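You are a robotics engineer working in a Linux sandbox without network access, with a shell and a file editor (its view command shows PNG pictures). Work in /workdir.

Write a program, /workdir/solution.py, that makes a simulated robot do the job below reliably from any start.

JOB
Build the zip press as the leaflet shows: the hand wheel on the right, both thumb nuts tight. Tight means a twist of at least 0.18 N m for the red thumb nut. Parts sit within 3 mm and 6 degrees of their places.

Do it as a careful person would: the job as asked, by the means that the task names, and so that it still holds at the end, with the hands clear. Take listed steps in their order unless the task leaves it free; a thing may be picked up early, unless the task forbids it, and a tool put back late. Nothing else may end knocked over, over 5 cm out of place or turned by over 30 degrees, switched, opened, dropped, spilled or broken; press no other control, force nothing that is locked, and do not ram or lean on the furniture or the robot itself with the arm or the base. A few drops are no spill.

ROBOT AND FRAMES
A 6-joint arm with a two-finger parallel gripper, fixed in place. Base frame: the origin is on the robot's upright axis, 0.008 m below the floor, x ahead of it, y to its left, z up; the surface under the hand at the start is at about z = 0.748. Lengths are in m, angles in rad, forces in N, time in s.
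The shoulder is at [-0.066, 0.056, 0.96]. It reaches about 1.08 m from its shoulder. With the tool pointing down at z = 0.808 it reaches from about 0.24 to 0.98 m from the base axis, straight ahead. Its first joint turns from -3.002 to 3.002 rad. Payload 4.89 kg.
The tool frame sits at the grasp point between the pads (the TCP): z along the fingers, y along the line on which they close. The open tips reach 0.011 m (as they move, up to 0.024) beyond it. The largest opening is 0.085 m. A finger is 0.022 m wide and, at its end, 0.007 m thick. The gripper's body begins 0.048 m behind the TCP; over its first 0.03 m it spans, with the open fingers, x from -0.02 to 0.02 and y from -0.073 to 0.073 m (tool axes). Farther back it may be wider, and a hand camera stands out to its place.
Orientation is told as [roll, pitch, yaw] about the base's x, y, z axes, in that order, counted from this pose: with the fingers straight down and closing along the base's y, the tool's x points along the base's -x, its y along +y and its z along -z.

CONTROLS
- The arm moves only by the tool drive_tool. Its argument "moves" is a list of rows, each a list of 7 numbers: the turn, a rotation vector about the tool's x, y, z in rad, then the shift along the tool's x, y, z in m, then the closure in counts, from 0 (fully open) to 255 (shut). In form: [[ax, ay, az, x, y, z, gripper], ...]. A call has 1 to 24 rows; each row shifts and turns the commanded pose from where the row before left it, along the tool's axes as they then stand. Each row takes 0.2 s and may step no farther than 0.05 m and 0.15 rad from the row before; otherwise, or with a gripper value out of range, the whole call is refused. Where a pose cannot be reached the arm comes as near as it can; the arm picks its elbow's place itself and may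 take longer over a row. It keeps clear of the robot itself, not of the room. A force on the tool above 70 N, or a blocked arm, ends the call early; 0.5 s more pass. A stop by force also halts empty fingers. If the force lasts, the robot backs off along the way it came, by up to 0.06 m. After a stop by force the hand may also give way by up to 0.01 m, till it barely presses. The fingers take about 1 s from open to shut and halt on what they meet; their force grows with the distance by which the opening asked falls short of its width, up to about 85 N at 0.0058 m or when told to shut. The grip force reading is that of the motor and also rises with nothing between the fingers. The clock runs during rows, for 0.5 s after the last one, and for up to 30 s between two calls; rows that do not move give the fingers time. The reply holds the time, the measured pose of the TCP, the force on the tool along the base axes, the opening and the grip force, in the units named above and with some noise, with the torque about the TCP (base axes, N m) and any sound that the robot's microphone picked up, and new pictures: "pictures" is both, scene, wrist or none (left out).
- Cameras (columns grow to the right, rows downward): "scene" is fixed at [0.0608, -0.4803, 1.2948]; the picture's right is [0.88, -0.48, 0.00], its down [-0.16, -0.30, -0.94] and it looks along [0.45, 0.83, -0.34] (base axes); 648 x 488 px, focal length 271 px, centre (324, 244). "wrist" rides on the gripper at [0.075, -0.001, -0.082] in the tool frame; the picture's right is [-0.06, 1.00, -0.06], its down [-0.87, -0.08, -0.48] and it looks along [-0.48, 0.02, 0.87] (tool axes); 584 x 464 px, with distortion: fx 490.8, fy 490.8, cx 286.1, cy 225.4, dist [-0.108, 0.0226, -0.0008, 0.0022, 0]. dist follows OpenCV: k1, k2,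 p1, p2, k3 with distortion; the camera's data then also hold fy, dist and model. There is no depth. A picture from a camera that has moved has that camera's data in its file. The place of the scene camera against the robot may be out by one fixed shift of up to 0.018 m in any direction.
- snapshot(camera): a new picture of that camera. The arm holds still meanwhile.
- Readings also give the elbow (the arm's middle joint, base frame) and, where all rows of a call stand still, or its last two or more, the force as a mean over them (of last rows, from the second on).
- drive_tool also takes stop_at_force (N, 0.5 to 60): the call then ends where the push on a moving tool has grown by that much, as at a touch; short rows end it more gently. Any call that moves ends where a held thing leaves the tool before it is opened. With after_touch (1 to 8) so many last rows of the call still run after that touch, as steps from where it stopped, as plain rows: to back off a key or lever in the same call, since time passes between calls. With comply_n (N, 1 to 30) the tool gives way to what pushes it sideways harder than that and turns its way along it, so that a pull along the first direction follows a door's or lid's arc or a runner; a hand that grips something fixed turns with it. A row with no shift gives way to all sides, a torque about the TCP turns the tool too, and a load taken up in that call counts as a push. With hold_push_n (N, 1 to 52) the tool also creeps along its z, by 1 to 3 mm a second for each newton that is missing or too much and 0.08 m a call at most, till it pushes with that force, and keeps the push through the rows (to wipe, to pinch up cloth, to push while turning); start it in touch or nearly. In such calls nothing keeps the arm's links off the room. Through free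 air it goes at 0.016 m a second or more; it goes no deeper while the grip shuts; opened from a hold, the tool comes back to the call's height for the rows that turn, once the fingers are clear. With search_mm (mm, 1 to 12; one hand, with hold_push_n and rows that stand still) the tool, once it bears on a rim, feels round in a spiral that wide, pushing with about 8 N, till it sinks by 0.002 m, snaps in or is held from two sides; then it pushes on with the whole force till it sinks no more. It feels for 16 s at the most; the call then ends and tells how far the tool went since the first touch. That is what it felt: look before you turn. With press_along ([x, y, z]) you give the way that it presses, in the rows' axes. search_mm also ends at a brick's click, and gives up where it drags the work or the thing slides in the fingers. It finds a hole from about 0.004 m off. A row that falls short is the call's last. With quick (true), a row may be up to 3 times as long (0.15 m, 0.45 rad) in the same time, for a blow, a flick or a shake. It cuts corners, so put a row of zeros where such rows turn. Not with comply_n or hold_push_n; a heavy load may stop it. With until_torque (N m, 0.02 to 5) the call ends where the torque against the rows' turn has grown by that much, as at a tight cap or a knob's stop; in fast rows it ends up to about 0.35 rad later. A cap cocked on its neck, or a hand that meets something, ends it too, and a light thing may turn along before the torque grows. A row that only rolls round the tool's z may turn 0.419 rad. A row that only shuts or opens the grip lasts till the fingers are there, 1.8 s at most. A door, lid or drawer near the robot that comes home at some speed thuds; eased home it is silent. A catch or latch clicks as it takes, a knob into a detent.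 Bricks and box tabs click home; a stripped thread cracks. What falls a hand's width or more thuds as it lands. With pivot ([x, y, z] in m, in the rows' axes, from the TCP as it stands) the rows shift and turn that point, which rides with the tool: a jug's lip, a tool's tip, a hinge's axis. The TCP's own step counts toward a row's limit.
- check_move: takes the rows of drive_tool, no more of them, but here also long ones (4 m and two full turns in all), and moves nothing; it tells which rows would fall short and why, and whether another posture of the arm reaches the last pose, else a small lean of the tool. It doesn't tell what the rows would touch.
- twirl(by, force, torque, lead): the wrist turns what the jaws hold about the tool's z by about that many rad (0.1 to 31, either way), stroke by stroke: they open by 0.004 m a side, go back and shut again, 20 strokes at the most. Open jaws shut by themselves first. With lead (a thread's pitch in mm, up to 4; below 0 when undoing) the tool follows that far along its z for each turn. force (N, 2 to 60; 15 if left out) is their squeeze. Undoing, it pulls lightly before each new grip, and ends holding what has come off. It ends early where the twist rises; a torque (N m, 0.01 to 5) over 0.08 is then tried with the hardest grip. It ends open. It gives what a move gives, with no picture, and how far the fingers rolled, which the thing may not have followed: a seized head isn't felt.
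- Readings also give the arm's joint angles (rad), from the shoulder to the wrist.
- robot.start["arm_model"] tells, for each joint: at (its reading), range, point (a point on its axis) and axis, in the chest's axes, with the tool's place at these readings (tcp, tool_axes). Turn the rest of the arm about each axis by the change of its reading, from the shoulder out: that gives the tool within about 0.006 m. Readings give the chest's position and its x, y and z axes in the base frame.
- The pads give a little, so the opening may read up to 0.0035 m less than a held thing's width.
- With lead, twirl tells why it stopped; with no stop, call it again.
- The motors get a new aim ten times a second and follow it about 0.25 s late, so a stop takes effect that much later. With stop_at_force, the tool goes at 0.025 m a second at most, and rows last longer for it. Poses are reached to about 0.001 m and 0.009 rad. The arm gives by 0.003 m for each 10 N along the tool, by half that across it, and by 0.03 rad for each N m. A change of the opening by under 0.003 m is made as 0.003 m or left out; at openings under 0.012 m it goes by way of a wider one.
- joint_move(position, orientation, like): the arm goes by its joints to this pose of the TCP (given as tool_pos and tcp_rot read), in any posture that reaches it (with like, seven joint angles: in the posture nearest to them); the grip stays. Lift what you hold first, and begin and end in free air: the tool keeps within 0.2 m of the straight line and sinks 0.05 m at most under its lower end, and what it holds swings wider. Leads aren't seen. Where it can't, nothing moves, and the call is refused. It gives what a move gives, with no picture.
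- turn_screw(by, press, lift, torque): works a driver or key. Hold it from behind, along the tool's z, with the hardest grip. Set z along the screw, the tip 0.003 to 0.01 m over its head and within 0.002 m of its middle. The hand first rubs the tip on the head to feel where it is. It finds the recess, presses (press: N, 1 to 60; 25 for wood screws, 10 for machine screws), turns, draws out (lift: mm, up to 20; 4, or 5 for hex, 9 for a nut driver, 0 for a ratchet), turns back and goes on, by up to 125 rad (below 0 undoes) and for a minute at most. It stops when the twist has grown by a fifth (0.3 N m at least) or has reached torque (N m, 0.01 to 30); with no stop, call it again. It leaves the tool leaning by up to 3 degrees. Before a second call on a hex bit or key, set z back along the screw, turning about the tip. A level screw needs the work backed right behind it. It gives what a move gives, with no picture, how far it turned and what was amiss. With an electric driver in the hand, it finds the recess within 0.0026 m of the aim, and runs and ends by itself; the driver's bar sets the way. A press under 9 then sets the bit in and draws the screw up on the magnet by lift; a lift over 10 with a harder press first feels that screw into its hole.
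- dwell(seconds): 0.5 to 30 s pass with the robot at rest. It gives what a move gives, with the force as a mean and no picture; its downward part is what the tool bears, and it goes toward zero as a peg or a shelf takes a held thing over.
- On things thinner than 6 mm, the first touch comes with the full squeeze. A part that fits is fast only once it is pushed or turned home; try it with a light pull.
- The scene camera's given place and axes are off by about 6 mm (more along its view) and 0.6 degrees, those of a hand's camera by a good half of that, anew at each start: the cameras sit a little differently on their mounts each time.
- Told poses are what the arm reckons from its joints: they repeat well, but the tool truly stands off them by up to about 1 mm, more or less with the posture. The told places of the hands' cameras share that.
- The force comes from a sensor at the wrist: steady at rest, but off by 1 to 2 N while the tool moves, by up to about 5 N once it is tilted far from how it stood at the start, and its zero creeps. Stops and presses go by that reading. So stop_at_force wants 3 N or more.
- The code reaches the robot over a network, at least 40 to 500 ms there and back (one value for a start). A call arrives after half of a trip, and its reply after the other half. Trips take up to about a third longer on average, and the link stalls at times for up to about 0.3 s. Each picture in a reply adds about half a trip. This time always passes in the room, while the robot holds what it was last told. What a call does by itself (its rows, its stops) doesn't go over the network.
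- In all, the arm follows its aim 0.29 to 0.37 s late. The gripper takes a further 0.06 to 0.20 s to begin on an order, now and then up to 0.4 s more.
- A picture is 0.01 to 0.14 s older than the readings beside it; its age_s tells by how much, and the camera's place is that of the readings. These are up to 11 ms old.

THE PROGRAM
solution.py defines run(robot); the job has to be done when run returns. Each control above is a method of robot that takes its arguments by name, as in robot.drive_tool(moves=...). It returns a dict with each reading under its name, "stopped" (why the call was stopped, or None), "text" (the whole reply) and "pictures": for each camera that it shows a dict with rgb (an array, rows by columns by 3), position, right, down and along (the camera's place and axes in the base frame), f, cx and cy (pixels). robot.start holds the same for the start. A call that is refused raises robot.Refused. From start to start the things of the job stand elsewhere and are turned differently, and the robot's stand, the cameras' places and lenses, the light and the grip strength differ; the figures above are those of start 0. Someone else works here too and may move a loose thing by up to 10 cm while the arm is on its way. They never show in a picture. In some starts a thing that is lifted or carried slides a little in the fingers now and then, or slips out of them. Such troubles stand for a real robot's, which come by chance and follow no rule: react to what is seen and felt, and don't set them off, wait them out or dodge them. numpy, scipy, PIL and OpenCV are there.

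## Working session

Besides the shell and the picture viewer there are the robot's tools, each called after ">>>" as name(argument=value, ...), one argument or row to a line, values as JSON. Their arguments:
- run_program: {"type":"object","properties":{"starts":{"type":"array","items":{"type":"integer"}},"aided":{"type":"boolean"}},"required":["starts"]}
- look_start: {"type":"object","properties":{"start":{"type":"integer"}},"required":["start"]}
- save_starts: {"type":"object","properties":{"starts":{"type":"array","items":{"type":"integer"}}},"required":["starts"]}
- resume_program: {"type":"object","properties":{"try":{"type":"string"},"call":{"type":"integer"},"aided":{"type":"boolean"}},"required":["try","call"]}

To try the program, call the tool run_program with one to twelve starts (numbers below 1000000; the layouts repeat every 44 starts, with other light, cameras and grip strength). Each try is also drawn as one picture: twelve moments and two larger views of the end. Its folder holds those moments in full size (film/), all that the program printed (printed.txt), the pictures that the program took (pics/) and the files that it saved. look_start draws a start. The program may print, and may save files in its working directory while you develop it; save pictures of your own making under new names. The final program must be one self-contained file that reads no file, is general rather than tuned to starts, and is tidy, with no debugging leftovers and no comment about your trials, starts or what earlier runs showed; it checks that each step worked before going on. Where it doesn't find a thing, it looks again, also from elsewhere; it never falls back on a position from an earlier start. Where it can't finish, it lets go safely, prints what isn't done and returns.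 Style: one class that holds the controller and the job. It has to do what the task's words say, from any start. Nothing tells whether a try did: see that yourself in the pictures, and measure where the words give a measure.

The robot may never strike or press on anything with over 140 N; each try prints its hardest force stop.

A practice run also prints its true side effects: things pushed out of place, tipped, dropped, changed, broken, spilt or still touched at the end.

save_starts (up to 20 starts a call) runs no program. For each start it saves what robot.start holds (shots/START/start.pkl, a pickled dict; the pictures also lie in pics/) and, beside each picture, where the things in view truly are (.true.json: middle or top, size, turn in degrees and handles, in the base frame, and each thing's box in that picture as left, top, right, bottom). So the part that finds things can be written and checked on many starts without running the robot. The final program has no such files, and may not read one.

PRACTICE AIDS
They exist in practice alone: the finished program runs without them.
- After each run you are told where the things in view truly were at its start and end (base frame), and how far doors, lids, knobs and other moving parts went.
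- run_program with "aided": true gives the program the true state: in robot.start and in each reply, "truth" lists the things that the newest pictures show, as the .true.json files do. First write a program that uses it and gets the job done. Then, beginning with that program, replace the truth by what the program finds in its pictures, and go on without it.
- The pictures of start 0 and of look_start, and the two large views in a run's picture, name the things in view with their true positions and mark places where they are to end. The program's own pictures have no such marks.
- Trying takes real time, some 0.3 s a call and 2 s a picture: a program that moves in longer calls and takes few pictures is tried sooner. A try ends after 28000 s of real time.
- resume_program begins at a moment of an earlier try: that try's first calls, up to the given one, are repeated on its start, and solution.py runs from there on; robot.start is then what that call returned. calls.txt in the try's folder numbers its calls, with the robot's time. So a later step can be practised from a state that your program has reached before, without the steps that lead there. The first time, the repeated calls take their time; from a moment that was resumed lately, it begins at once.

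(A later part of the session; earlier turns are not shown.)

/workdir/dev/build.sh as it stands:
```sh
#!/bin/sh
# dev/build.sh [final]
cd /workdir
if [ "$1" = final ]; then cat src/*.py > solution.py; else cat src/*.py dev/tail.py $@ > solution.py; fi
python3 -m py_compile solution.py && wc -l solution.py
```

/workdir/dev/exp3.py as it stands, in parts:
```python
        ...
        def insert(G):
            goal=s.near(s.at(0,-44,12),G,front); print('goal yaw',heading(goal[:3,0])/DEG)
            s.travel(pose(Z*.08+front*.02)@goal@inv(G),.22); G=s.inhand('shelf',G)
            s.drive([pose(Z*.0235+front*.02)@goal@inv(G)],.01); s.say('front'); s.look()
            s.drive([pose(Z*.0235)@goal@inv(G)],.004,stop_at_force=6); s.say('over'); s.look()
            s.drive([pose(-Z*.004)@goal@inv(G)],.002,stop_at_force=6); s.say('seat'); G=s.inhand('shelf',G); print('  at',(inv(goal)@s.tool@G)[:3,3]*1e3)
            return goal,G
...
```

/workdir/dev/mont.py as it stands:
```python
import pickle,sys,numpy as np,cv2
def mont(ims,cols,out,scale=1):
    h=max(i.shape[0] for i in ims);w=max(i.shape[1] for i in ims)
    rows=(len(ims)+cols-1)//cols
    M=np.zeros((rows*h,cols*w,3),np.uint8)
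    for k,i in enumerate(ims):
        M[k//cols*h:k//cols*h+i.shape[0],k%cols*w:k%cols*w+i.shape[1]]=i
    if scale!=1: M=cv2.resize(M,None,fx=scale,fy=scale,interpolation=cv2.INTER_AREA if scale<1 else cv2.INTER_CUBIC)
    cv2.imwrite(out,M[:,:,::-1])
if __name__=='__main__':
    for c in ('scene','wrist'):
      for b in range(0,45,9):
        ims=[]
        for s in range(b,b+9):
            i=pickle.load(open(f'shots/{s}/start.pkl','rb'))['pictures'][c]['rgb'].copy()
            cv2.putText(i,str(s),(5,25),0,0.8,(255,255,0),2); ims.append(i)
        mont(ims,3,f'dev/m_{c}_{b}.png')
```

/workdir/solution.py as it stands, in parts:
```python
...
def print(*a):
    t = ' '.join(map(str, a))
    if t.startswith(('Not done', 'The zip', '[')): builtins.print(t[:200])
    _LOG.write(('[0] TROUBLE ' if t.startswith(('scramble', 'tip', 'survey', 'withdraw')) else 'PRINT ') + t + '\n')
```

View /tmp/m.png

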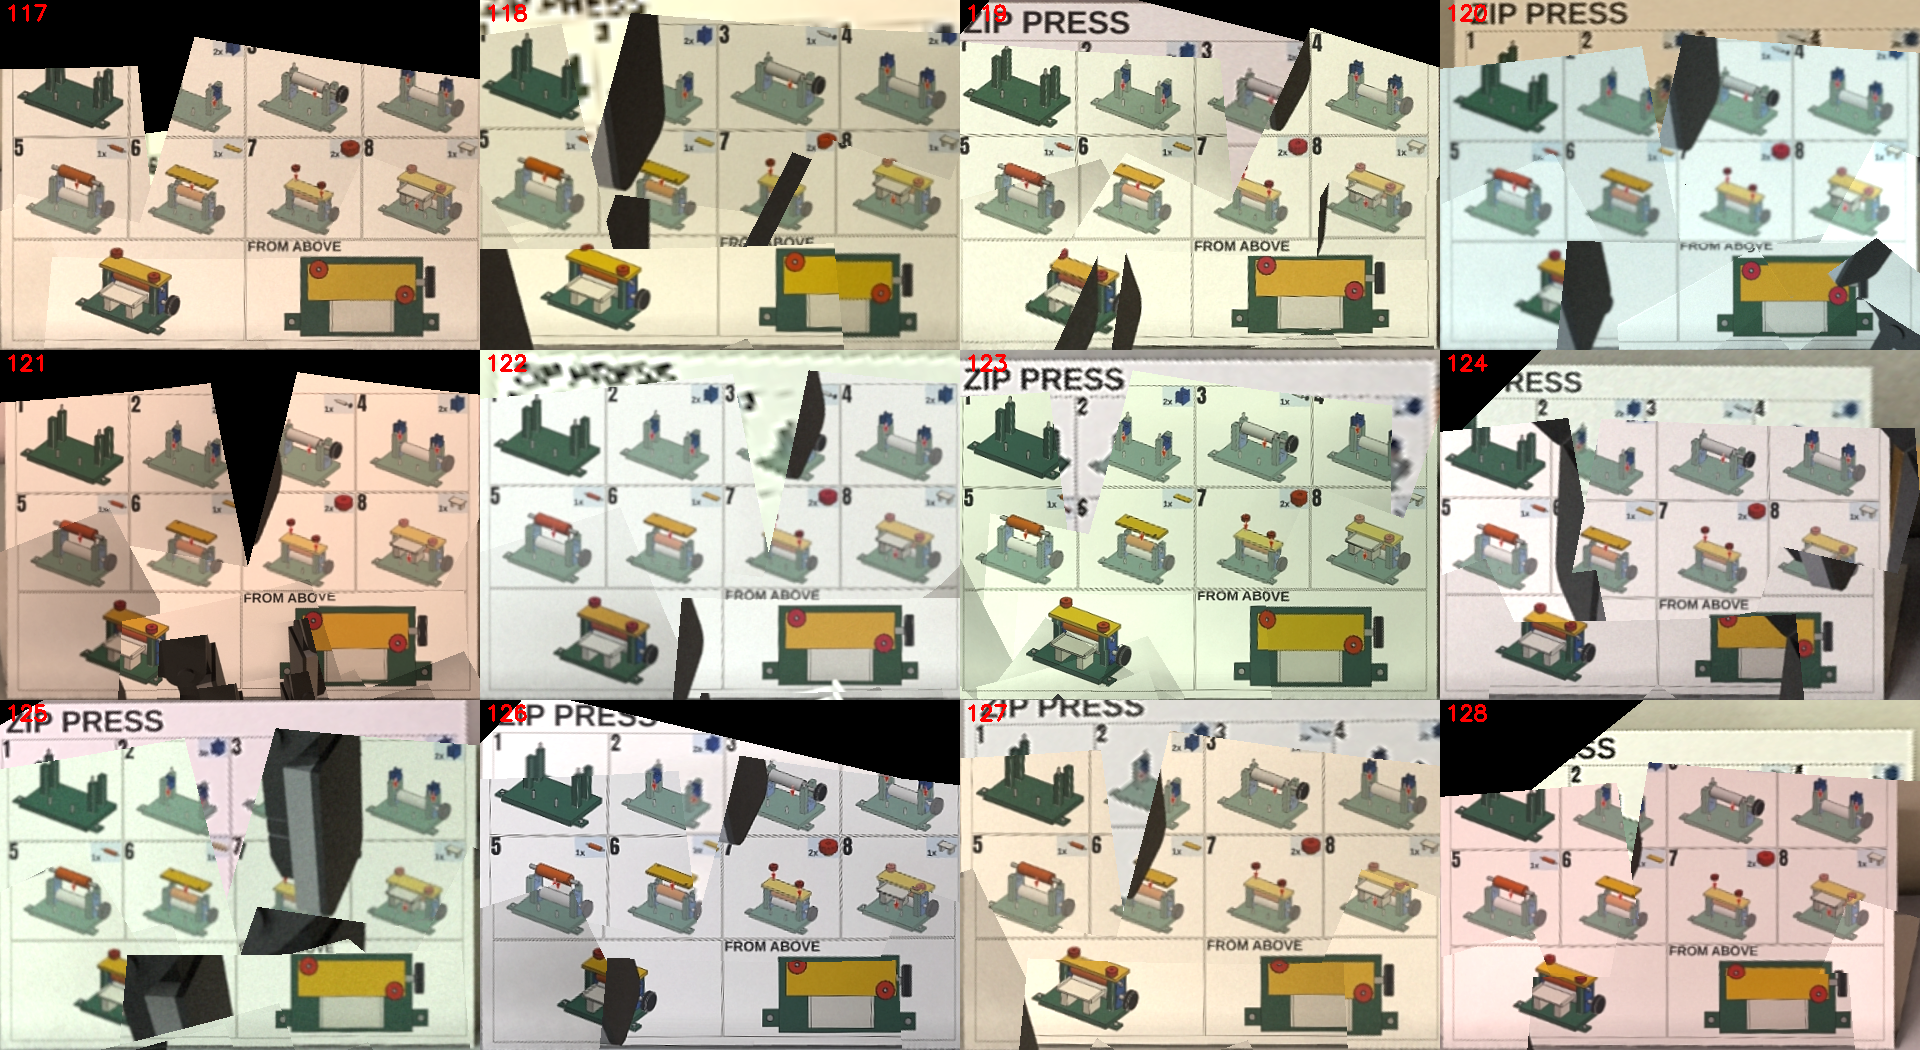

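View /tmp/m2.png

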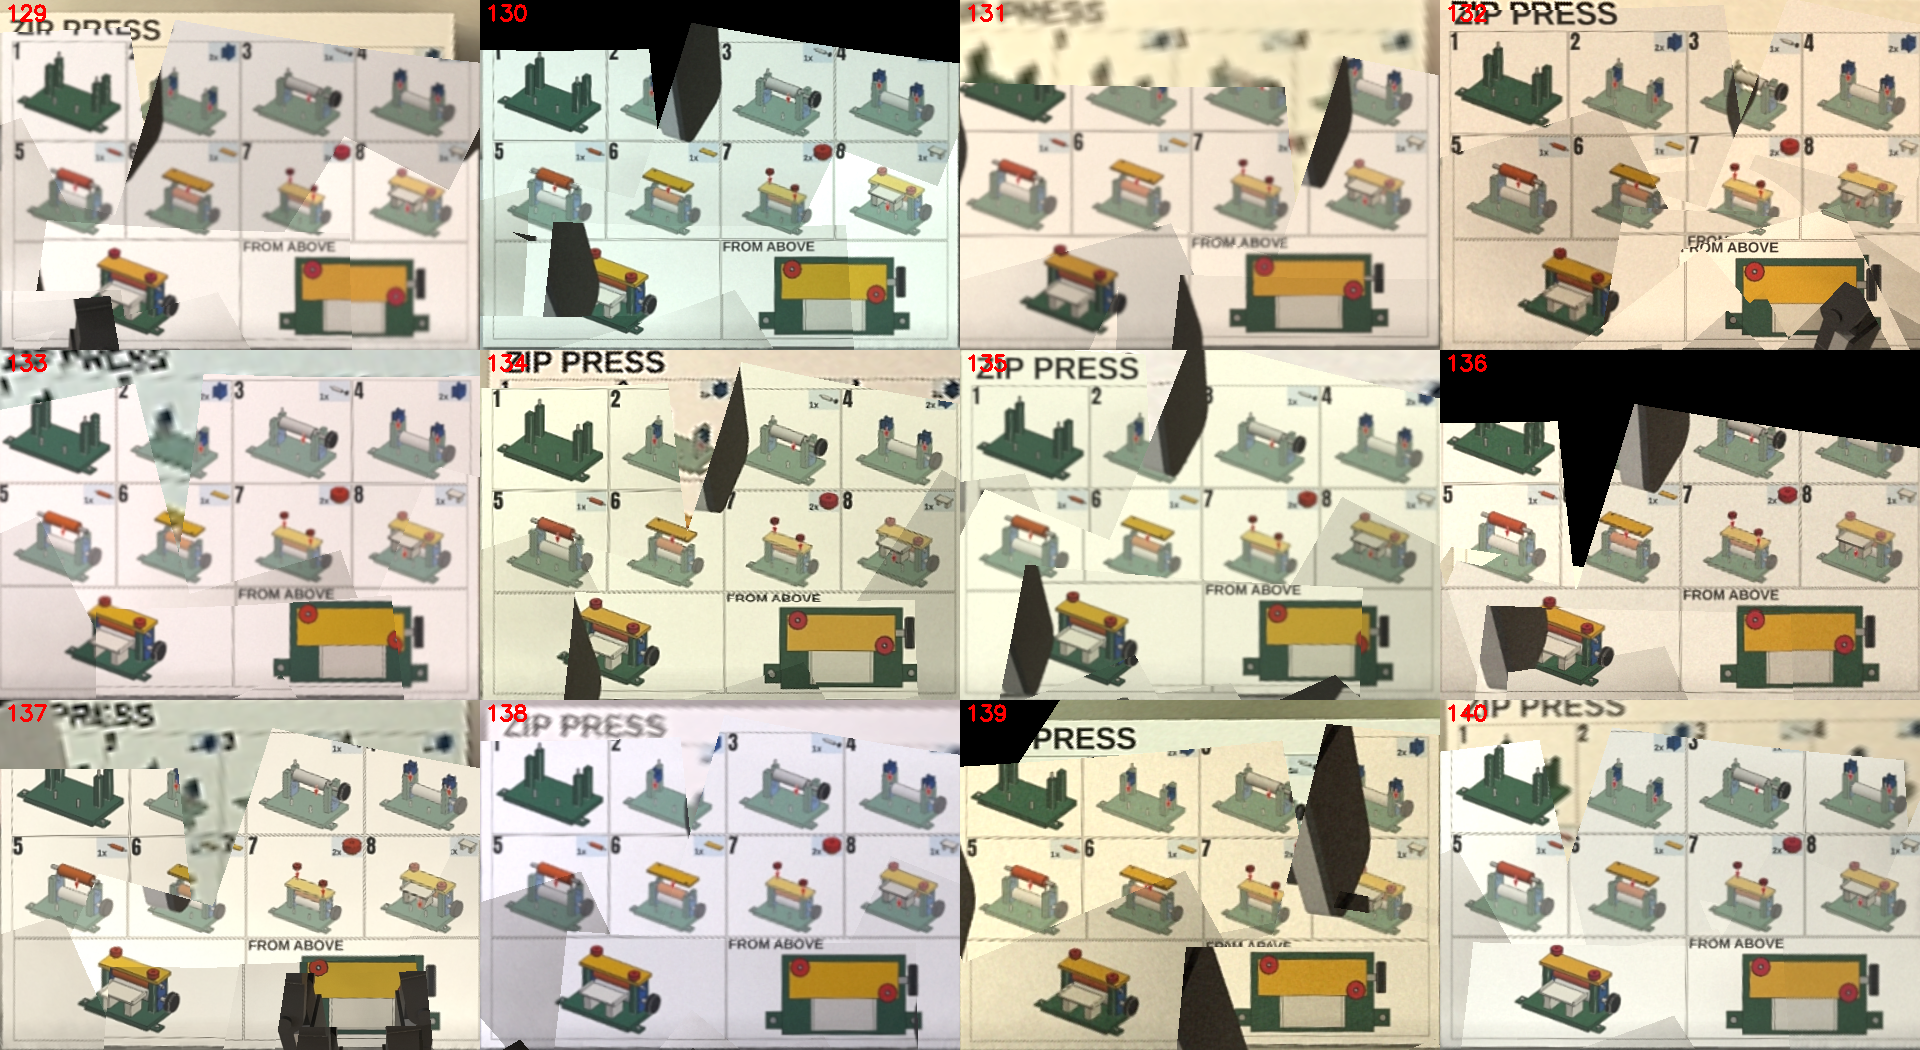

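```bash
cd /workdir && dev/build.sh final && awk 'length>120' solution.py; cat > /tmp/un.py <<'E'
import ast,re,collections
src=open('solution.py').read(); t=ast.parse(src)
words=collections.Counter(re.findall(r'\w+',src))
for n in ast.walk(t):
    if isinstance(n,(ast.FunctionDef,ast.ClassDef)):
        if words[n.name]<2: print('unused def',n.name)
    if isinstance(n,ast.FunctionDef):
        loads={x.id for x in ast.walk(n) if isinstance(x,ast.Name) and isinstance(x.ctx,ast.Load)}
        for a in n.args.args+n.args.kwonlyargs:
            if a.arg not in loads: print('unused arg',n.name,a.arg)
        for x in ast.walk(n):
            if isinstance(x,ast.Name) and isinstance(x.ctx,ast.Store) and x.id not in loads and x.id!='_': print('unused local',n.name,x.id)
for n in t.body:
    if isinstance(n,ast.Assign):
        for x in ast.walk(n.targets[0]):
            if isinstance(x,ast.Name) and words[x.id]<2: print('unused const',x.id)
    if isinstance(n,(ast.Import,ast.ImportFrom)):
        for a in n.names:
            if words[a.asname or a.name]<2: print('unused import',a.name)
st={x.attr for x in ast.walk(t) if isinstance(x,ast.Attribute) and isinstance(x.ctx,ast.Store)}|{k.arg for x in ast.walk(t) if isinstance(x,ast.Call) and getattr(x.func,'id','')=='Record' for k in x.keywords if k.arg}
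ld={x.attr for x in ast.walk(t) if isinstance(x,ast.Attribute) and isinstance(x.ctx,ast.Load)}
print('attrs never read',st-ld)
print('classes',[n.name for n in ast.walk(t) if isinstance(n,ast.ClassDef)])
E
python3 /tmp/un.py; grep -nE "open\(|pickle|truth|print\(|TODO|trial|\bstart [0-9]" solution.py; md5sum solution.py
```

```text
1607 solution.py
unused def run
unused def __init__
unused arg supposing self
unused arg sits self
attrs never read set()
classes ['ZipPressBuilder']
1584:                print(f'{label}: {mishap}')
1597:            print('Not done: the work could not be surveyed, so no part is fitted.')
1603:        print('Not done: ' + ', '.join(step.label for step in job) if job else 'The zip press is built.')
f0c2fbac510da2c945ad304a9490b5e6  solution.py
```

>>> run_program(
  starts=[141,142,143,144,145,146,147,148,149,150,151,152],
)

```text
start 141: the program ran to its end; ended at 835 s after 265 calls; force stops 0; side effects: none; picture: runs/035_start141/film.png
truly, at the start (base frame, m): blue bearing block middle [0.41, 0.455, 0.761], turned 14.0 degrees; blue bearing block middle [0.665, 0.476, 0.761], turned -99.0 degrees; blue bearing block middle [0.618, 0.53, 0.761], turned -22.0 degrees; blue bearing block middle [0.491, 0.662, 0.761], turned -56.0 degrees; silver drive roller middle [0.806, 0.1, 0.777], turned -48.0 degrees; orange rubber roller middle [0.454, 0.58, 0.777], turned -52.0 degrees; yellow bridge plate middle [0.798, 0.324, 0.756], turned 80.0 degrees; white feed shelf middle [0.967, 0.213, 0.767], turned 58.0 degrees; red thumb nut middle [0.625, 0.601, 0.754], turned -45.0 degrees; red thumb nut middle [0.573, 0.736, 0.754], turned 98.0 degrees; wooden roller rest middle [0.798, 0.11, 0.763], turned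 -48.0 degrees
truly, at the end (base frame, m): blue bearing block middle [0.623, 0.431, 0.802], turned -47.0 degrees; blue bearing block middle [0.624, 0.431, 0.773], turned -47.0 degrees; blue bearing block middle [0.704, 0.345, 0.773], turned -47.0 degrees; blue bearing block middle [0.704, 0.345, 0.802], turned -46.0 degrees; silver drive roller middle [0.673, 0.378, 0.781], turned -47.0 degrees; yellow bridge plate middle [0.664, 0.388, 0.827], turned -47.0 degrees; white feed shelf middle [0.633, 0.358, 0.779], turned 134.0 degrees; red thumb nut middle [0.636, 0.442, 0.844], turned -10.0 degrees; red thumb nut middle [0.692, 0.334, 0.844], turned 57.0 degrees; tumbler middle [0.351, 0.276, 0.792], turned -121.0 degrees; wooden roller rest middle [0.455, 0.581, 0.763], turned -52.0 degrees; leaflet middle [0.92, 0.563, 0.871], turned -34.0 degrees; wooden roller rest middle [0.798, 0.11, 0.763], turned -48.0 degrees
lower right bearing block: the fingers didn't get a proper hold of the bearing block
upper right bearing block: the bearing block isn't in the fingers
The zip press is built.

start 142: the program ran to its end; ended at 944 s after 243 calls; force stops 0; side effects: none; picture: runs/035_start142/film.png
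truly, at the start (base frame, m): blue bearing block middle [0.67, 0.236, 0.759], turned 173.0 degrees; blue bearing block middle [0.499, 0.46, 0.759], turned 9.0 degrees; blue bearing block middle [0.306, 0.67, 0.759], turned 165.0 degrees; blue bearing block middle [0.46, 0.543, 0.759], turned 78.0 degrees; silver drive roller middle [0.726, 0.072, 0.775], turned -60.0 degrees; orange rubber roller middle [0.304, 0.478, 0.775], turned -28.0 degrees; yellow bridge plate middle [0.83, 0.254, 0.754], turned -41.0 degrees; white feed shelf middle [0.469, 0.061, 0.766], turned -114.0 degrees; red thumb nut middle [0.627, 0.392, 0.753], turned 80.0 degrees; red thumb nut middle [0.408, 0.598, 0.753], turned -105.0 degrees; tumbler middle [0.23, 0.334, 0.791], turned -75.0 degrees; wooden roller rest middle [0.303, 0.477, 0.761], turned -28.0 degrees
truly, at the end (base frame, m): blue bearing block middle [0.518, 0.36, 0.771], turned 132.0 degrees; blue bearing block middle [0.596, 0.272, 0.771], turned -48.0 degrees; blue bearing block middle [0.596, 0.272, 0.8], turned 131.0 degrees; silver drive roller middle [0.566, 0.306, 0.78], turned -48.0 degrees; orange rubber roller middle [0.556, 0.316, 0.809], turned -48.0 degrees; yellow bridge plate middle [0.556, 0.316, 0.825], turned -48.0 degrees; white feed shelf middle [0.525, 0.287, 0.777], turned -48.0 degrees; red thumb nut middle [0.53, 0.371, 0.842], turned -137.0 degrees; red thumb nut middle [0.583, 0.26, 0.842], turned 27.0 degrees; tumbler middle [0.23, 0.334, 0.791], turned -75.0 degrees; wooden roller rest middle [0.719, 0.084, 0.761], turned -60.0 degrees; wooden roller rest middle [0.303, 0.477, 0.761], turned -28.0 degrees; leaflet middle [0.745, 0.59, 0.888], turned -44.0 degrees
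The zip press is built.

start 143: the program ran to its end; ended at 918 s after 252 calls; force stops 0; side effects: none; picture: runs/035_start143/film.png
truly, at the start (base frame, m): blue bearing block middle [0.601, 0.386, 0.758], turned 99.0 degrees; blue bearing block middle [0.487, 0.222, 0.758], turned 23.0 degrees; blue bearing block middle [0.167, 0.437, 0.758], turned 78.0 degrees; blue bearing block middle [0.599, 0.568, 0.758], turned -117.0 degrees; silver drive roller middle [0.688, 0.027, 0.773], turned -48.0 degrees; orange rubber roller middle [0.309, 0.44, 0.773], turned -80.0 degrees; yellow bridge plate middle [0.905, 0.165, 0.753], turned 117.0 degrees; white feed shelf middle [0.752, 0.248, 0.764], turned 6.0 degrees; red thumb nut middle [0.686, 0.395, 0.751], turned -56.0 degrees; red thumb nut middle [0.556, 0.463, 0.751], turned -122.0 degrees; wooden roller rest middle [0.31, 0.44, 0.76], turned -80.0 degrees
truly, at the end (base frame, m): blue bearing block middle [0.555, 0.343, 0.769], turned 134.0 degrees; blue bearing block middle [0.633, 0.26, 0.769], turned 134.0 degrees; blue bearing block middle [0.633, 0.26, 0.798], turned 134.0 degrees; silver drive roller middle [0.604, 0.292, 0.778], turned -46.0 degrees; orange rubber roller middle [0.595, 0.301, 0.806], turned 134.0 degrees; yellow bridge plate middle [0.594, 0.301, 0.822], turned -47.0 degrees; white feed shelf middle [0.564, 0.272, 0.776], turned -46.0 degrees; red thumb nut middle [0.566, 0.354, 0.839], turned 104.0 degrees; red thumb nut middle [0.621, 0.249, 0.839], turned 67.0 degrees; tumbler middle [0.48, 0.046, 0.79], turned -59.0 degrees; wooden roller rest middle [0.679, 0.036, 0.76], turned -48.0 degrees; wooden roller rest middle [0.311, 0.44, 0.76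], turned -80.0 degrees; leaflet middle [0.782, 0.574, 0.879], turned -46.0 degrees
The zip press is built.

start 144: the program ran to its end; ended at 896 s after 281 calls; force stops 0; side effects: none; picture: runs/035_start144/film.png
truly, at the start (base frame, m): blue bearing block middle [0.232, 0.735, 0.762], turned 21.0 degrees; blue bearing block middle [0.149, 0.568, 0.762], turned 84.0 degrees; blue bearing block middle [0.447, 0.617, 0.762], turned -170.0 degrees; blue bearing block middle [0.097, 0.747, 0.762], turned 113.0 degrees; silver drive roller middle [0.651, 0.35, 0.778], turned -41.0 degrees; orange rubber roller middle [0.266, 0.591, 0.778], turned -50.0 degrees; yellow bridge plate middle [0.522, 0.288, 0.757], turned 124.0 degrees; white feed shelf middle [0.591, 0.559, 0.769], turned 22.0 degrees; red thumb nut middle [0.285, 0.724, 0.756], turned -128.0 degrees; red thumb nut middle [0.513, 0.834, 0.756], turned -69.0 degrees; wooden roller rest middle [0.64, 0.359, 0.764], turned -41.0 degrees; tumbler middle [0.648, 0.1, 0.794], turned 18.0 degrees
truly, at the end (base frame, m): blue bearing block middle [0.515, 0.481, 0.774], turned -39.0 degrees; blue bearing block middle [0.424, 0.554, 0.803], turned 142.0 degrees; blue bearing block middle [0.424, 0.554, 0.774], turned 141.0 degrees; blue bearing block middle [0.515, 0.481, 0.803], turned 141.0 degrees; silver drive roller middle [0.481, 0.509, 0.783], turned -39.0 degrees; yellow bridge plate middle [0.469, 0.517, 0.828], turned 141.0 degrees; white feed shelf middle [0.443, 0.484, 0.78], turned -39.0 degrees; red thumb nut middle [0.435, 0.567, 0.845], turned -47.0 degrees; red thumb nut middle [0.504, 0.467, 0.845], turned 4.0 degrees; wooden roller rest middle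 [0.266, 0.592, 0.764], turned -50.0 degrees; wooden roller rest middle [0.641, 0.359, 0.764], turned -41.0 degrees; leaflet middle [0.714, 0.697, 0.871], turned -51.0 degrees
lower right bearing block: the fingers didn't get a proper hold of the bearing block
The zip press is built.

start 145: the program ran to its end; ended at 826 s after 240 calls; force stops 0; side effects: none; picture: runs/035_start145/film.png
truly, at the start (base frame, m): blue bearing block middle [0.16, 0.537, 0.764], turned 101.0 degrees; blue bearing block middle [0.217, 0.694, 0.764], turned -55.0 degrees; blue bearing block middle [0.345, 0.743, 0.764], turned -77.0 degrees; blue bearing block middle [0.295, 0.845, 0.764], turned 132.0 degrees; silver drive roller middle [0.543, 0.202, 0.779], turned -56.0 degrees; orange rubber roller middle [0.312, 0.671, 0.779], turned -69.0 degrees; yellow bridge plate middle [0.787, 0.345, 0.759], turned -42.0 degrees; white feed shelf middle [0.582, 0.522, 0.77], turned 140.0 degrees; red thumb nut middle [0.41, 0.565, 0.757], turned 100.0 degrees; red thumb nut middle [0.502, 0.668, 0.757], turned 80.0 degrees; wooden roller rest middle [0.534, 0.213, 0.766], turned -56.0 degrees
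truly, at the end (base frame, m): blue bearing block middle [0.558, 0.419, 0.776], turned 137.0 degrees; blue bearing block middle [0.471, 0.501, 0.805], turned -43.0 degrees; blue bearing block middle [0.471, 0.501, 0.776], turned -43.0 degrees; silver drive roller middle [0.525, 0.45, 0.784], turned -43.0 degrees; yellow bridge plate middle [0.515, 0.46, 0.83], turned -43.0 degrees; white feed shelf middle [0.485, 0.429, 0.782], turned 137.0 degrees; red thumb nut middle [0.483, 0.513, 0.847], turned -87.0 degrees; red thumb nut middle [0.546, 0.407, 0.847], turned -66.0 degrees; wooden roller rest middle [0.534, 0.213, 0.766], turned -56.0 degrees; wooden roller rest middle [0.312, 0.671, 0.766], turned -69.0 degrees; leaflet middle [0.687, 0.738, 0.884], turned -41.0 degrees
lower right bearing block: the bearing block is no longer where it was
The zip press is built.

start 146: the program ran to its end; ended at 853 s after 253 calls; force stops 0; side effects: none; picture: runs/035_start146/film.png
truly, at the start (base frame, m): blue bearing block middle [0.582, 0.332, 0.749], turned -129.0 degrees; blue bearing block middle [0.491, 0.597, 0.749], turned 39.0 degrees; blue bearing block middle [0.536, 0.465, 0.749], turned 67.0 degrees; blue bearing block middle [0.677, 0.73, 0.749], turned 66.0 degrees; silver drive roller middle [0.859, 0.166, 0.764], turned -83.0 degrees; orange rubber roller middle [0.582, 0.618, 0.764], turned -60.0 degrees; yellow bridge plate middle [0.809, 0.46, 0.744], turned -83.0 degrees; white feed shelf middle [0.948, 0.313, 0.755], turned -111.0 degrees; red thumb nut middle [0.701, 0.515, 0.743], turned 120.0 degrees; red thumb nut middle [0.654, 0.679, 0.743], turned 99.0 degrees; tumbler middle [0.601, 0.146, 0.781],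 turned 29.0 degrees
truly, at the end (base frame, m): blue bearing block middle [0.686, 0.444, 0.76], turned -51.0 degrees; blue bearing block middle [0.685, 0.444, 0.788], turned -51.0 degrees; blue bearing block middle [0.755, 0.356, 0.76], turned 129.0 degrees; silver drive roller middle [0.728, 0.39, 0.769], turned -51.0 degrees; yellow bridge plate middle [0.721, 0.4, 0.811], turned 128.0 degrees; white feed shelf middle [0.688, 0.375, 0.766], turned -51.0 degrees; red thumb nut middle [0.698, 0.454, 0.828], turned -174.0 degrees; red thumb nut middle [0.742, 0.347, 0.828], turned 133.0 degrees; tumbler middle [0.601, 0.146, 0.781], turned 29.0 degrees; wooden roller rest middle [0.583, 0.619, 0.751], turned -60.0 degrees; wooden roller rest middle [0.856, 0.179, 0.751], turned -83.0 degrees; leaflet middle [0.989, 0.59, 0.876], turned -51.0 degrees
The zip press is built.

start 147: the program ran to its end; ended at 881 s after 245 calls; force stops 0; side effects: none; picture: runs/035_start147/film.png
truly, at the start (base frame, m): blue bearing block middle [0.638, 0.611, 0.758], turned 33.0 degrees; blue bearing block middle [0.106, 0.756, 0.758], turned 40.0 degrees; blue bearing block middle [0.315, 0.509, 0.758], turned 167.0 degrees; blue bearing block middle [0.005, 0.595, 0.758], turned -130.0 degrees; silver drive roller middle [0.676, 0.427, 0.773], turned -8.0 degrees; orange rubber roller middle [0.392, 0.661, 0.773], turned -10.0 degrees; yellow bridge plate middle [0.498, 0.279, 0.753], turned 89.0 degrees; white feed shelf middle [0.432, 0.296, 0.764], turned 90.0 degrees; red thumb nut middle [0.203, 0.745, 0.752], turned -132.0 degrees; red thumb nut middle [0.248, 0.75, 0.752], turned 30.0 degrees; tumbler middle [-0.076, 0.757,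 0.79], turned 39.0 degrees
truly, at the end (base frame, m): blue bearing block middle [0.523, 0.483, 0.77], turned -39.0 degrees; blue bearing block middle [0.437, 0.553, 0.77], turned 141.0 degrees; silver drive roller middle [0.49, 0.51, 0.778], turned -39.0 degrees; orange rubber roller middle [0.48, 0.518, 0.806], turned -39.0 degrees; yellow bridge plate middle [0.479, 0.518, 0.821], turned 141.0 degrees; white feed shelf middle [0.454, 0.486, 0.776], turned 141.0 degrees; red thumb nut middle [0.513, 0.47, 0.838], turned 157.0 degrees; red thumb nut middle [0.446, 0.565, 0.838], turned -77.0 degrees; wooden roller rest middle [0.392, 0.662, 0.76], turned -10.0 degrees; wooden roller rest middle [0.663, 0.43, 0.76], turned -8.0 degrees; leaflet middle [0.716, 0.745, 0.869], turned -35.0 degrees
bridge plate: the bridge plate has shifted too far in the fingers
The zip press is built.

start 148: the program ran to its end; ended at 849 s after 256 calls; force stops 0; side effects: none; picture: runs/035_start148/film.png
truly, at the start (base frame, m): blue bearing block middle [0.482, 0.287, 0.755], turned -6.0 degrees; blue bearing block middle [0.354, 0.576, 0.755], turned 119.0 degrees; blue bearing block middle [0.41, 0.687, 0.755], turned -77.0 degrees; blue bearing block middle [0.681, 0.623, 0.755], turned -44.0 degrees; silver drive roller middle [0.886, 0.241, 0.77], turned -51.0 degrees; orange rubber roller middle [0.526, 0.701, 0.77], turned -40.0 degrees; yellow bridge plate middle [0.632, 0.171, 0.75], turned -177.0 degrees; white feed shelf middle [0.77, 0.462, 0.761], turned -22.0 degrees; red thumb nut middle [0.6, 0.545, 0.748], turned 8.0 degrees; red thumb nut middle [0.617, 0.589, 0.748], turned -5.0 degrees
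truly, at the end (base frame, m): blue bearing block middle [0.58, 0.471, 0.767], turned -47.0 degrees; blue bearing block middle [0.58, 0.471, 0.795], turned 133.0 degrees; blue bearing block middle [0.659, 0.387, 0.767], turned -47.0 degrees; silver drive roller middle [0.629, 0.42, 0.775], turned -47.0 degrees; yellow bridge plate middle [0.62, 0.429, 0.82], turned 133.0 degrees; white feed shelf middle [0.589, 0.4, 0.773], turned -47.0 degrees; red thumb nut middle [0.592, 0.482, 0.837], turned 59.0 degrees; red thumb nut middle [0.647, 0.376, 0.837], turned 44.0 degrees; tumbler middle [0.298, 0.334, 0.787], turned 156.0 degrees; wooden roller rest middle [0.526, 0.702, 0.757], turned -40.0 degrees; wooden roller rest middle [0.877, 0.251, 0.757], turned -51.0 degrees; leaflet middle [0.888, 0.661, 0.87], turned -49.0 degrees
right thumb nut: the fingers didn't get a proper hold of the thumb nut
The zip press is built.

start 149: the program ran to its end; ended at 908 s after 239 calls; force stops 0; side effects: none; picture: runs/035_start149/film.png
truly, at the start (base frame, m): blue bearing block middle [0.546, -0.13, 0.758], turned 138.0 degrees; blue bearing block middle [0.865, 0.144, 0.758], turned -78.0 degrees; blue bearing block middle [0.625, 0.142, 0.758], turned 3.0 degrees; blue bearing block middle [0.701, 0.075, 0.758], turned -9.0 degrees; silver drive roller middle [0.763, -0.504, 0.774], turned -66.0 degrees; orange rubber roller middle [0.772, 0.081, 0.774], turned -115.0 degrees; yellow bridge plate middle [0.788, -0.266, 0.752], turned -91.0 degrees; white feed shelf middle [0.583, -0.328, 0.764], turned -87.0 degrees; red thumb nut middle [0.66, -0.016, 0.75], turned -61.0 degrees; red thumb nut middle [0.947, 0.025, 0.75], turned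 -124.0 degrees; tumbler middle [0.509, 0.043, 0.788], turned 113.0 degrees
truly, at the end (base frame, m): blue bearing block middle [0.73, -0.117, 0.77], turned 92.0 degrees; blue bearing block middle [0.733, -0.238, 0.8], turned -88.0 degrees; blue bearing block middle [0.73, -0.117, 0.8], turned 92.0 degrees; blue bearing block middle [0.734, -0.238, 0.77], turned -88.0 degrees; silver drive roller middle [0.733, -0.192, 0.779], turned -88.0 degrees; yellow bridge plate middle [0.733, -0.177, 0.825], turned -88.0 degrees; white feed shelf middle [0.687, -0.179, 0.776], turned -89.0 degrees; red thumb nut middle [0.747, -0.116, 0.843], turned -123.0 degrees; red thumb nut middle [0.716, -0.238, 0.843], turned -118.0 degrees; leaflet middle [0.953, -0.232, 0.88], turned -89.0 degrees; tumbler middle [0.509, 0.043, 0.788], turned 113.0 degrees; wooden roller rest middle [0.773, 0.08, 0.76], turned -115.0 degrees; wooden roller rest middle [0.757, -0.491, 0.76], turned -66.0 degrees
The zip press is built.

start 150: the program ran to its end; ended at 925 s after 274 calls; force stops 0; side effects: none; picture: runs/035_start150/film.png
truly, at the start (base frame, m): blue bearing block middle [0.391, 0.33, 0.756], turned -36.0 degrees; blue bearing block middle [0.664, 0.37, 0.756], turned 88.0 degrees; blue bearing block middle [0.663, 0.548, 0.756], turned 33.0 degrees; blue bearing block middle [0.517, 0.4, 0.756], turned 38.0 degrees; silver drive roller middle [0.686, 0.001, 0.771], turned -39.0 degrees; orange rubber roller middle [0.446, 0.554, 0.771], turned -64.0 degrees; yellow bridge plate middle [0.604, 0.175, 0.751], turned 164.0 degrees; white feed shelf middle [0.697, 0.302, 0.762], turned -114.0 degrees; red thumb nut middle [0.55, 0.448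, 0.749], turned -111.0 degrees; red thumb nut middle [0.529, 0.597, 0.749], turned -43.0 degrees; wooden roller rest middle [0.447, 0.554, 0.758], turned -64.0 degrees
truly, at the end (base frame, m): blue bearing block middle [0.556, 0.341, 0.796], turned -51.0 degrees; blue bearing block middle [0.556, 0.34, 0.767], turned 129.0 degrees; blue bearing block middle [0.628, 0.251, 0.796], turned -51.0 degrees; blue bearing block middle [0.628, 0.251, 0.767], turned 129.0 degrees; silver drive roller middle [0.6, 0.285, 0.776], turned -51.0 degrees; yellow bridge plate middle [0.592, 0.296, 0.82], turned 129.0 degrees; white feed shelf middle [0.558, 0.27, 0.774], turned -51.0 degrees; red thumb nut middle [0.569, 0.351, 0.837], turned 171.0 degrees; red thumb nut middle [0.615, 0.241, 0.837], turned 178.0 degrees; wooden roller rest middle [0.675, 0.009, 0.758], turned -39.0 degrees; tumbler middle [0.843, 0.13, 0.787], turned -153.0 degrees; wooden roller rest middle [0.447, 0.554, 0.758], turned -64.0 degrees; leaflet middle [0.92, 0.455, 0.878], turned -52.0 degrees
lower left bearing block: the bearing block isn't in the fingers
bridge plate: the bridge plate has shifted too far in the fingers
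The zip press is built.

start 151: the program ran to its end; ended at 1138 s after 303 calls; force stops 0; side effects: none; picture: runs/035_start151/film.png
truly, at the start (base frame, m): blue bearing block middle [0.493, 0.322, 0.765], turned 107.0 degrees; blue bearing block middle [0.764, 0.494, 0.765], turned -68.0 degrees; blue bearing block middle [0.394, 0.581, 0.765], turned 139.0 degrees; blue bearing block middle [0.497, 0.371, 0.765], turned -48.0 degrees; silver drive roller middle [0.765, 0.25, 0.781], turned -53.0 degrees; orange rubber roller middle [0.487, 0.674, 0.781], turned 0.0 degrees; yellow bridge plate middle [0.899, 0.367, 0.76], turned -66.0 degrees; white feed shelf middle [0.669, 0.58, 0.771], turned 121.0 degrees; red thumb nut middle [0.478, 0.514, 0.758], turned -177.0 degrees; red thumb nut middle [0.628, 0.691, 0.758], turned 33.0 degrees; tumbler middle [0.654, 0.083, 0.796], turned 76.0 degrees
truly, at the end (base frame, m): blue bearing block middle [0.572, 0.492, 0.807], turned 140.0 degrees; blue bearing block middle [0.664, 0.414, 0.777], turned -40.0 degrees; blue bearing block middle [0.664, 0.414, 0.807], turned 140.0 degrees; blue bearing block middle [0.572, 0.491, 0.777], turned -40.0 degrees; silver drive roller middle [0.63, 0.443, 0.786], turned -40.0 degrees; yellow bridge plate middle [0.619, 0.453, 0.833], turned -40.0 degrees; white feed shelf middle [0.589, 0.419, 0.783], turned 140.0 degrees; red thumb nut middle [0.652, 0.4, 0.85], turned -151.0 degrees; red thumb nut middle [0.583, 0.505, 0.85], turned 177.0 degrees; wooden roller rest middle [0.756, 0.261, 0.767], turned -53.0 degrees; wooden roller rest middle [0.488, 0.674, 0.767], turned 0.0 degrees; tumbler middle [0.654, 0.083, 0.796], turned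 76.0 degrees; leaflet middle [0.851, 0.697, 0.882], turned -44.0 degrees
upper left bearing block: the fingers didn't get a proper hold of the bearing block
left thumb nut: the thumb nut isn't in the fingers
The zip press is built.

start 152: the program ran to its end; ended at 822 s after 250 calls; force stops 0; side effects: none; picture: runs/035_start152/film.png
truly, at the start (base frame, m): blue bearing block middle [0.68, 0.388, 0.763], turned -43.0 degrees; blue bearing block middle [0.506, 0.495, 0.763], turned 144.0 degrees; blue bearing block middle [0.766, 0.456, 0.763], turned 123.0 degrees; blue bearing block middle [0.721, 0.424, 0.763], turned -48.0 degrees; silver drive roller middle [0.846, 0.079, 0.778], turned -50.0 degrees; orange rubber roller middle [0.424, 0.439, 0.778], turned -43.0 degrees; yellow bridge plate middle [0.751, 0.277, 0.758], turned 109.0 degrees; white feed shelf middle [0.54, 0.226, 0.769], turned -142.0 degrees; red thumb nut middle [0.674, 0.547, 0.756], turned 11.0 degrees; red thumb nut middle [0.597, 0.53, 0.756], turned -33.0 degrees; tumbler middle [0.2, 0.572, 0.795], turned 86.0 degrees; wooden roller rest middle [0.425, 0.44, 0.765], turned -43.0 degrees
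truly, at the end (base frame, m): blue bearing block middle [0.601, 0.366, 0.774], turned -47.0 degrees; blue bearing block middle [0.601, 0.365, 0.802], turned 133.0 degrees; blue bearing block middle [0.678, 0.284, 0.774], turned -47.0 degrees; silver drive roller middle [0.647, 0.316, 0.782], turned -47.0 degrees; yellow bridge plate middle [0.639, 0.325, 0.825], turned 133.0 degrees; white feed shelf middle [0.609, 0.296, 0.78], turned -47.0 degrees; red thumb nut middle [0.665, 0.273, 0.842], turned 146.0 degrees; red thumb nut middle [0.612, 0.377, 0.842], turned 77.0 degrees; wooden roller rest middle [0.425, 0.44, 0.765], turned -43.0 degrees; wooden roller rest middle [0.838, 0.089, 0.765], turned -50.0 degrees; leaflet middle [0.944, 0.483, 0.877], turned -47.0 degrees
feed shelf: the fingers didn't get a proper hold of the feed shelf
The zip press is built.
```

```bash
cd /workdir; cat > /tmp/ends.py <<'E'
import sys,glob,os,cv2; sys.path.insert(0,'dev')
from mont import mont
ims=[]
for d in sorted(glob.glob(f'runs/{sys.argv[1]}_start*')):
    f=sorted(glob.glob(d+'/pics/*wrist.png'),key=lambda f:int(os.path.basename(f).split('_')[0]))[-1]
    i=cv2.imread(f)[:,:,::-1].copy(); cv2.putText(i,d[-3:],(5,25),0,0.9,(255,0,0),2); ims.append(i)
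mont(ims,4,'/tmp/m.png',0.8)
E
python3 /tmp/ends.py 035
```

```text
(no output)
```

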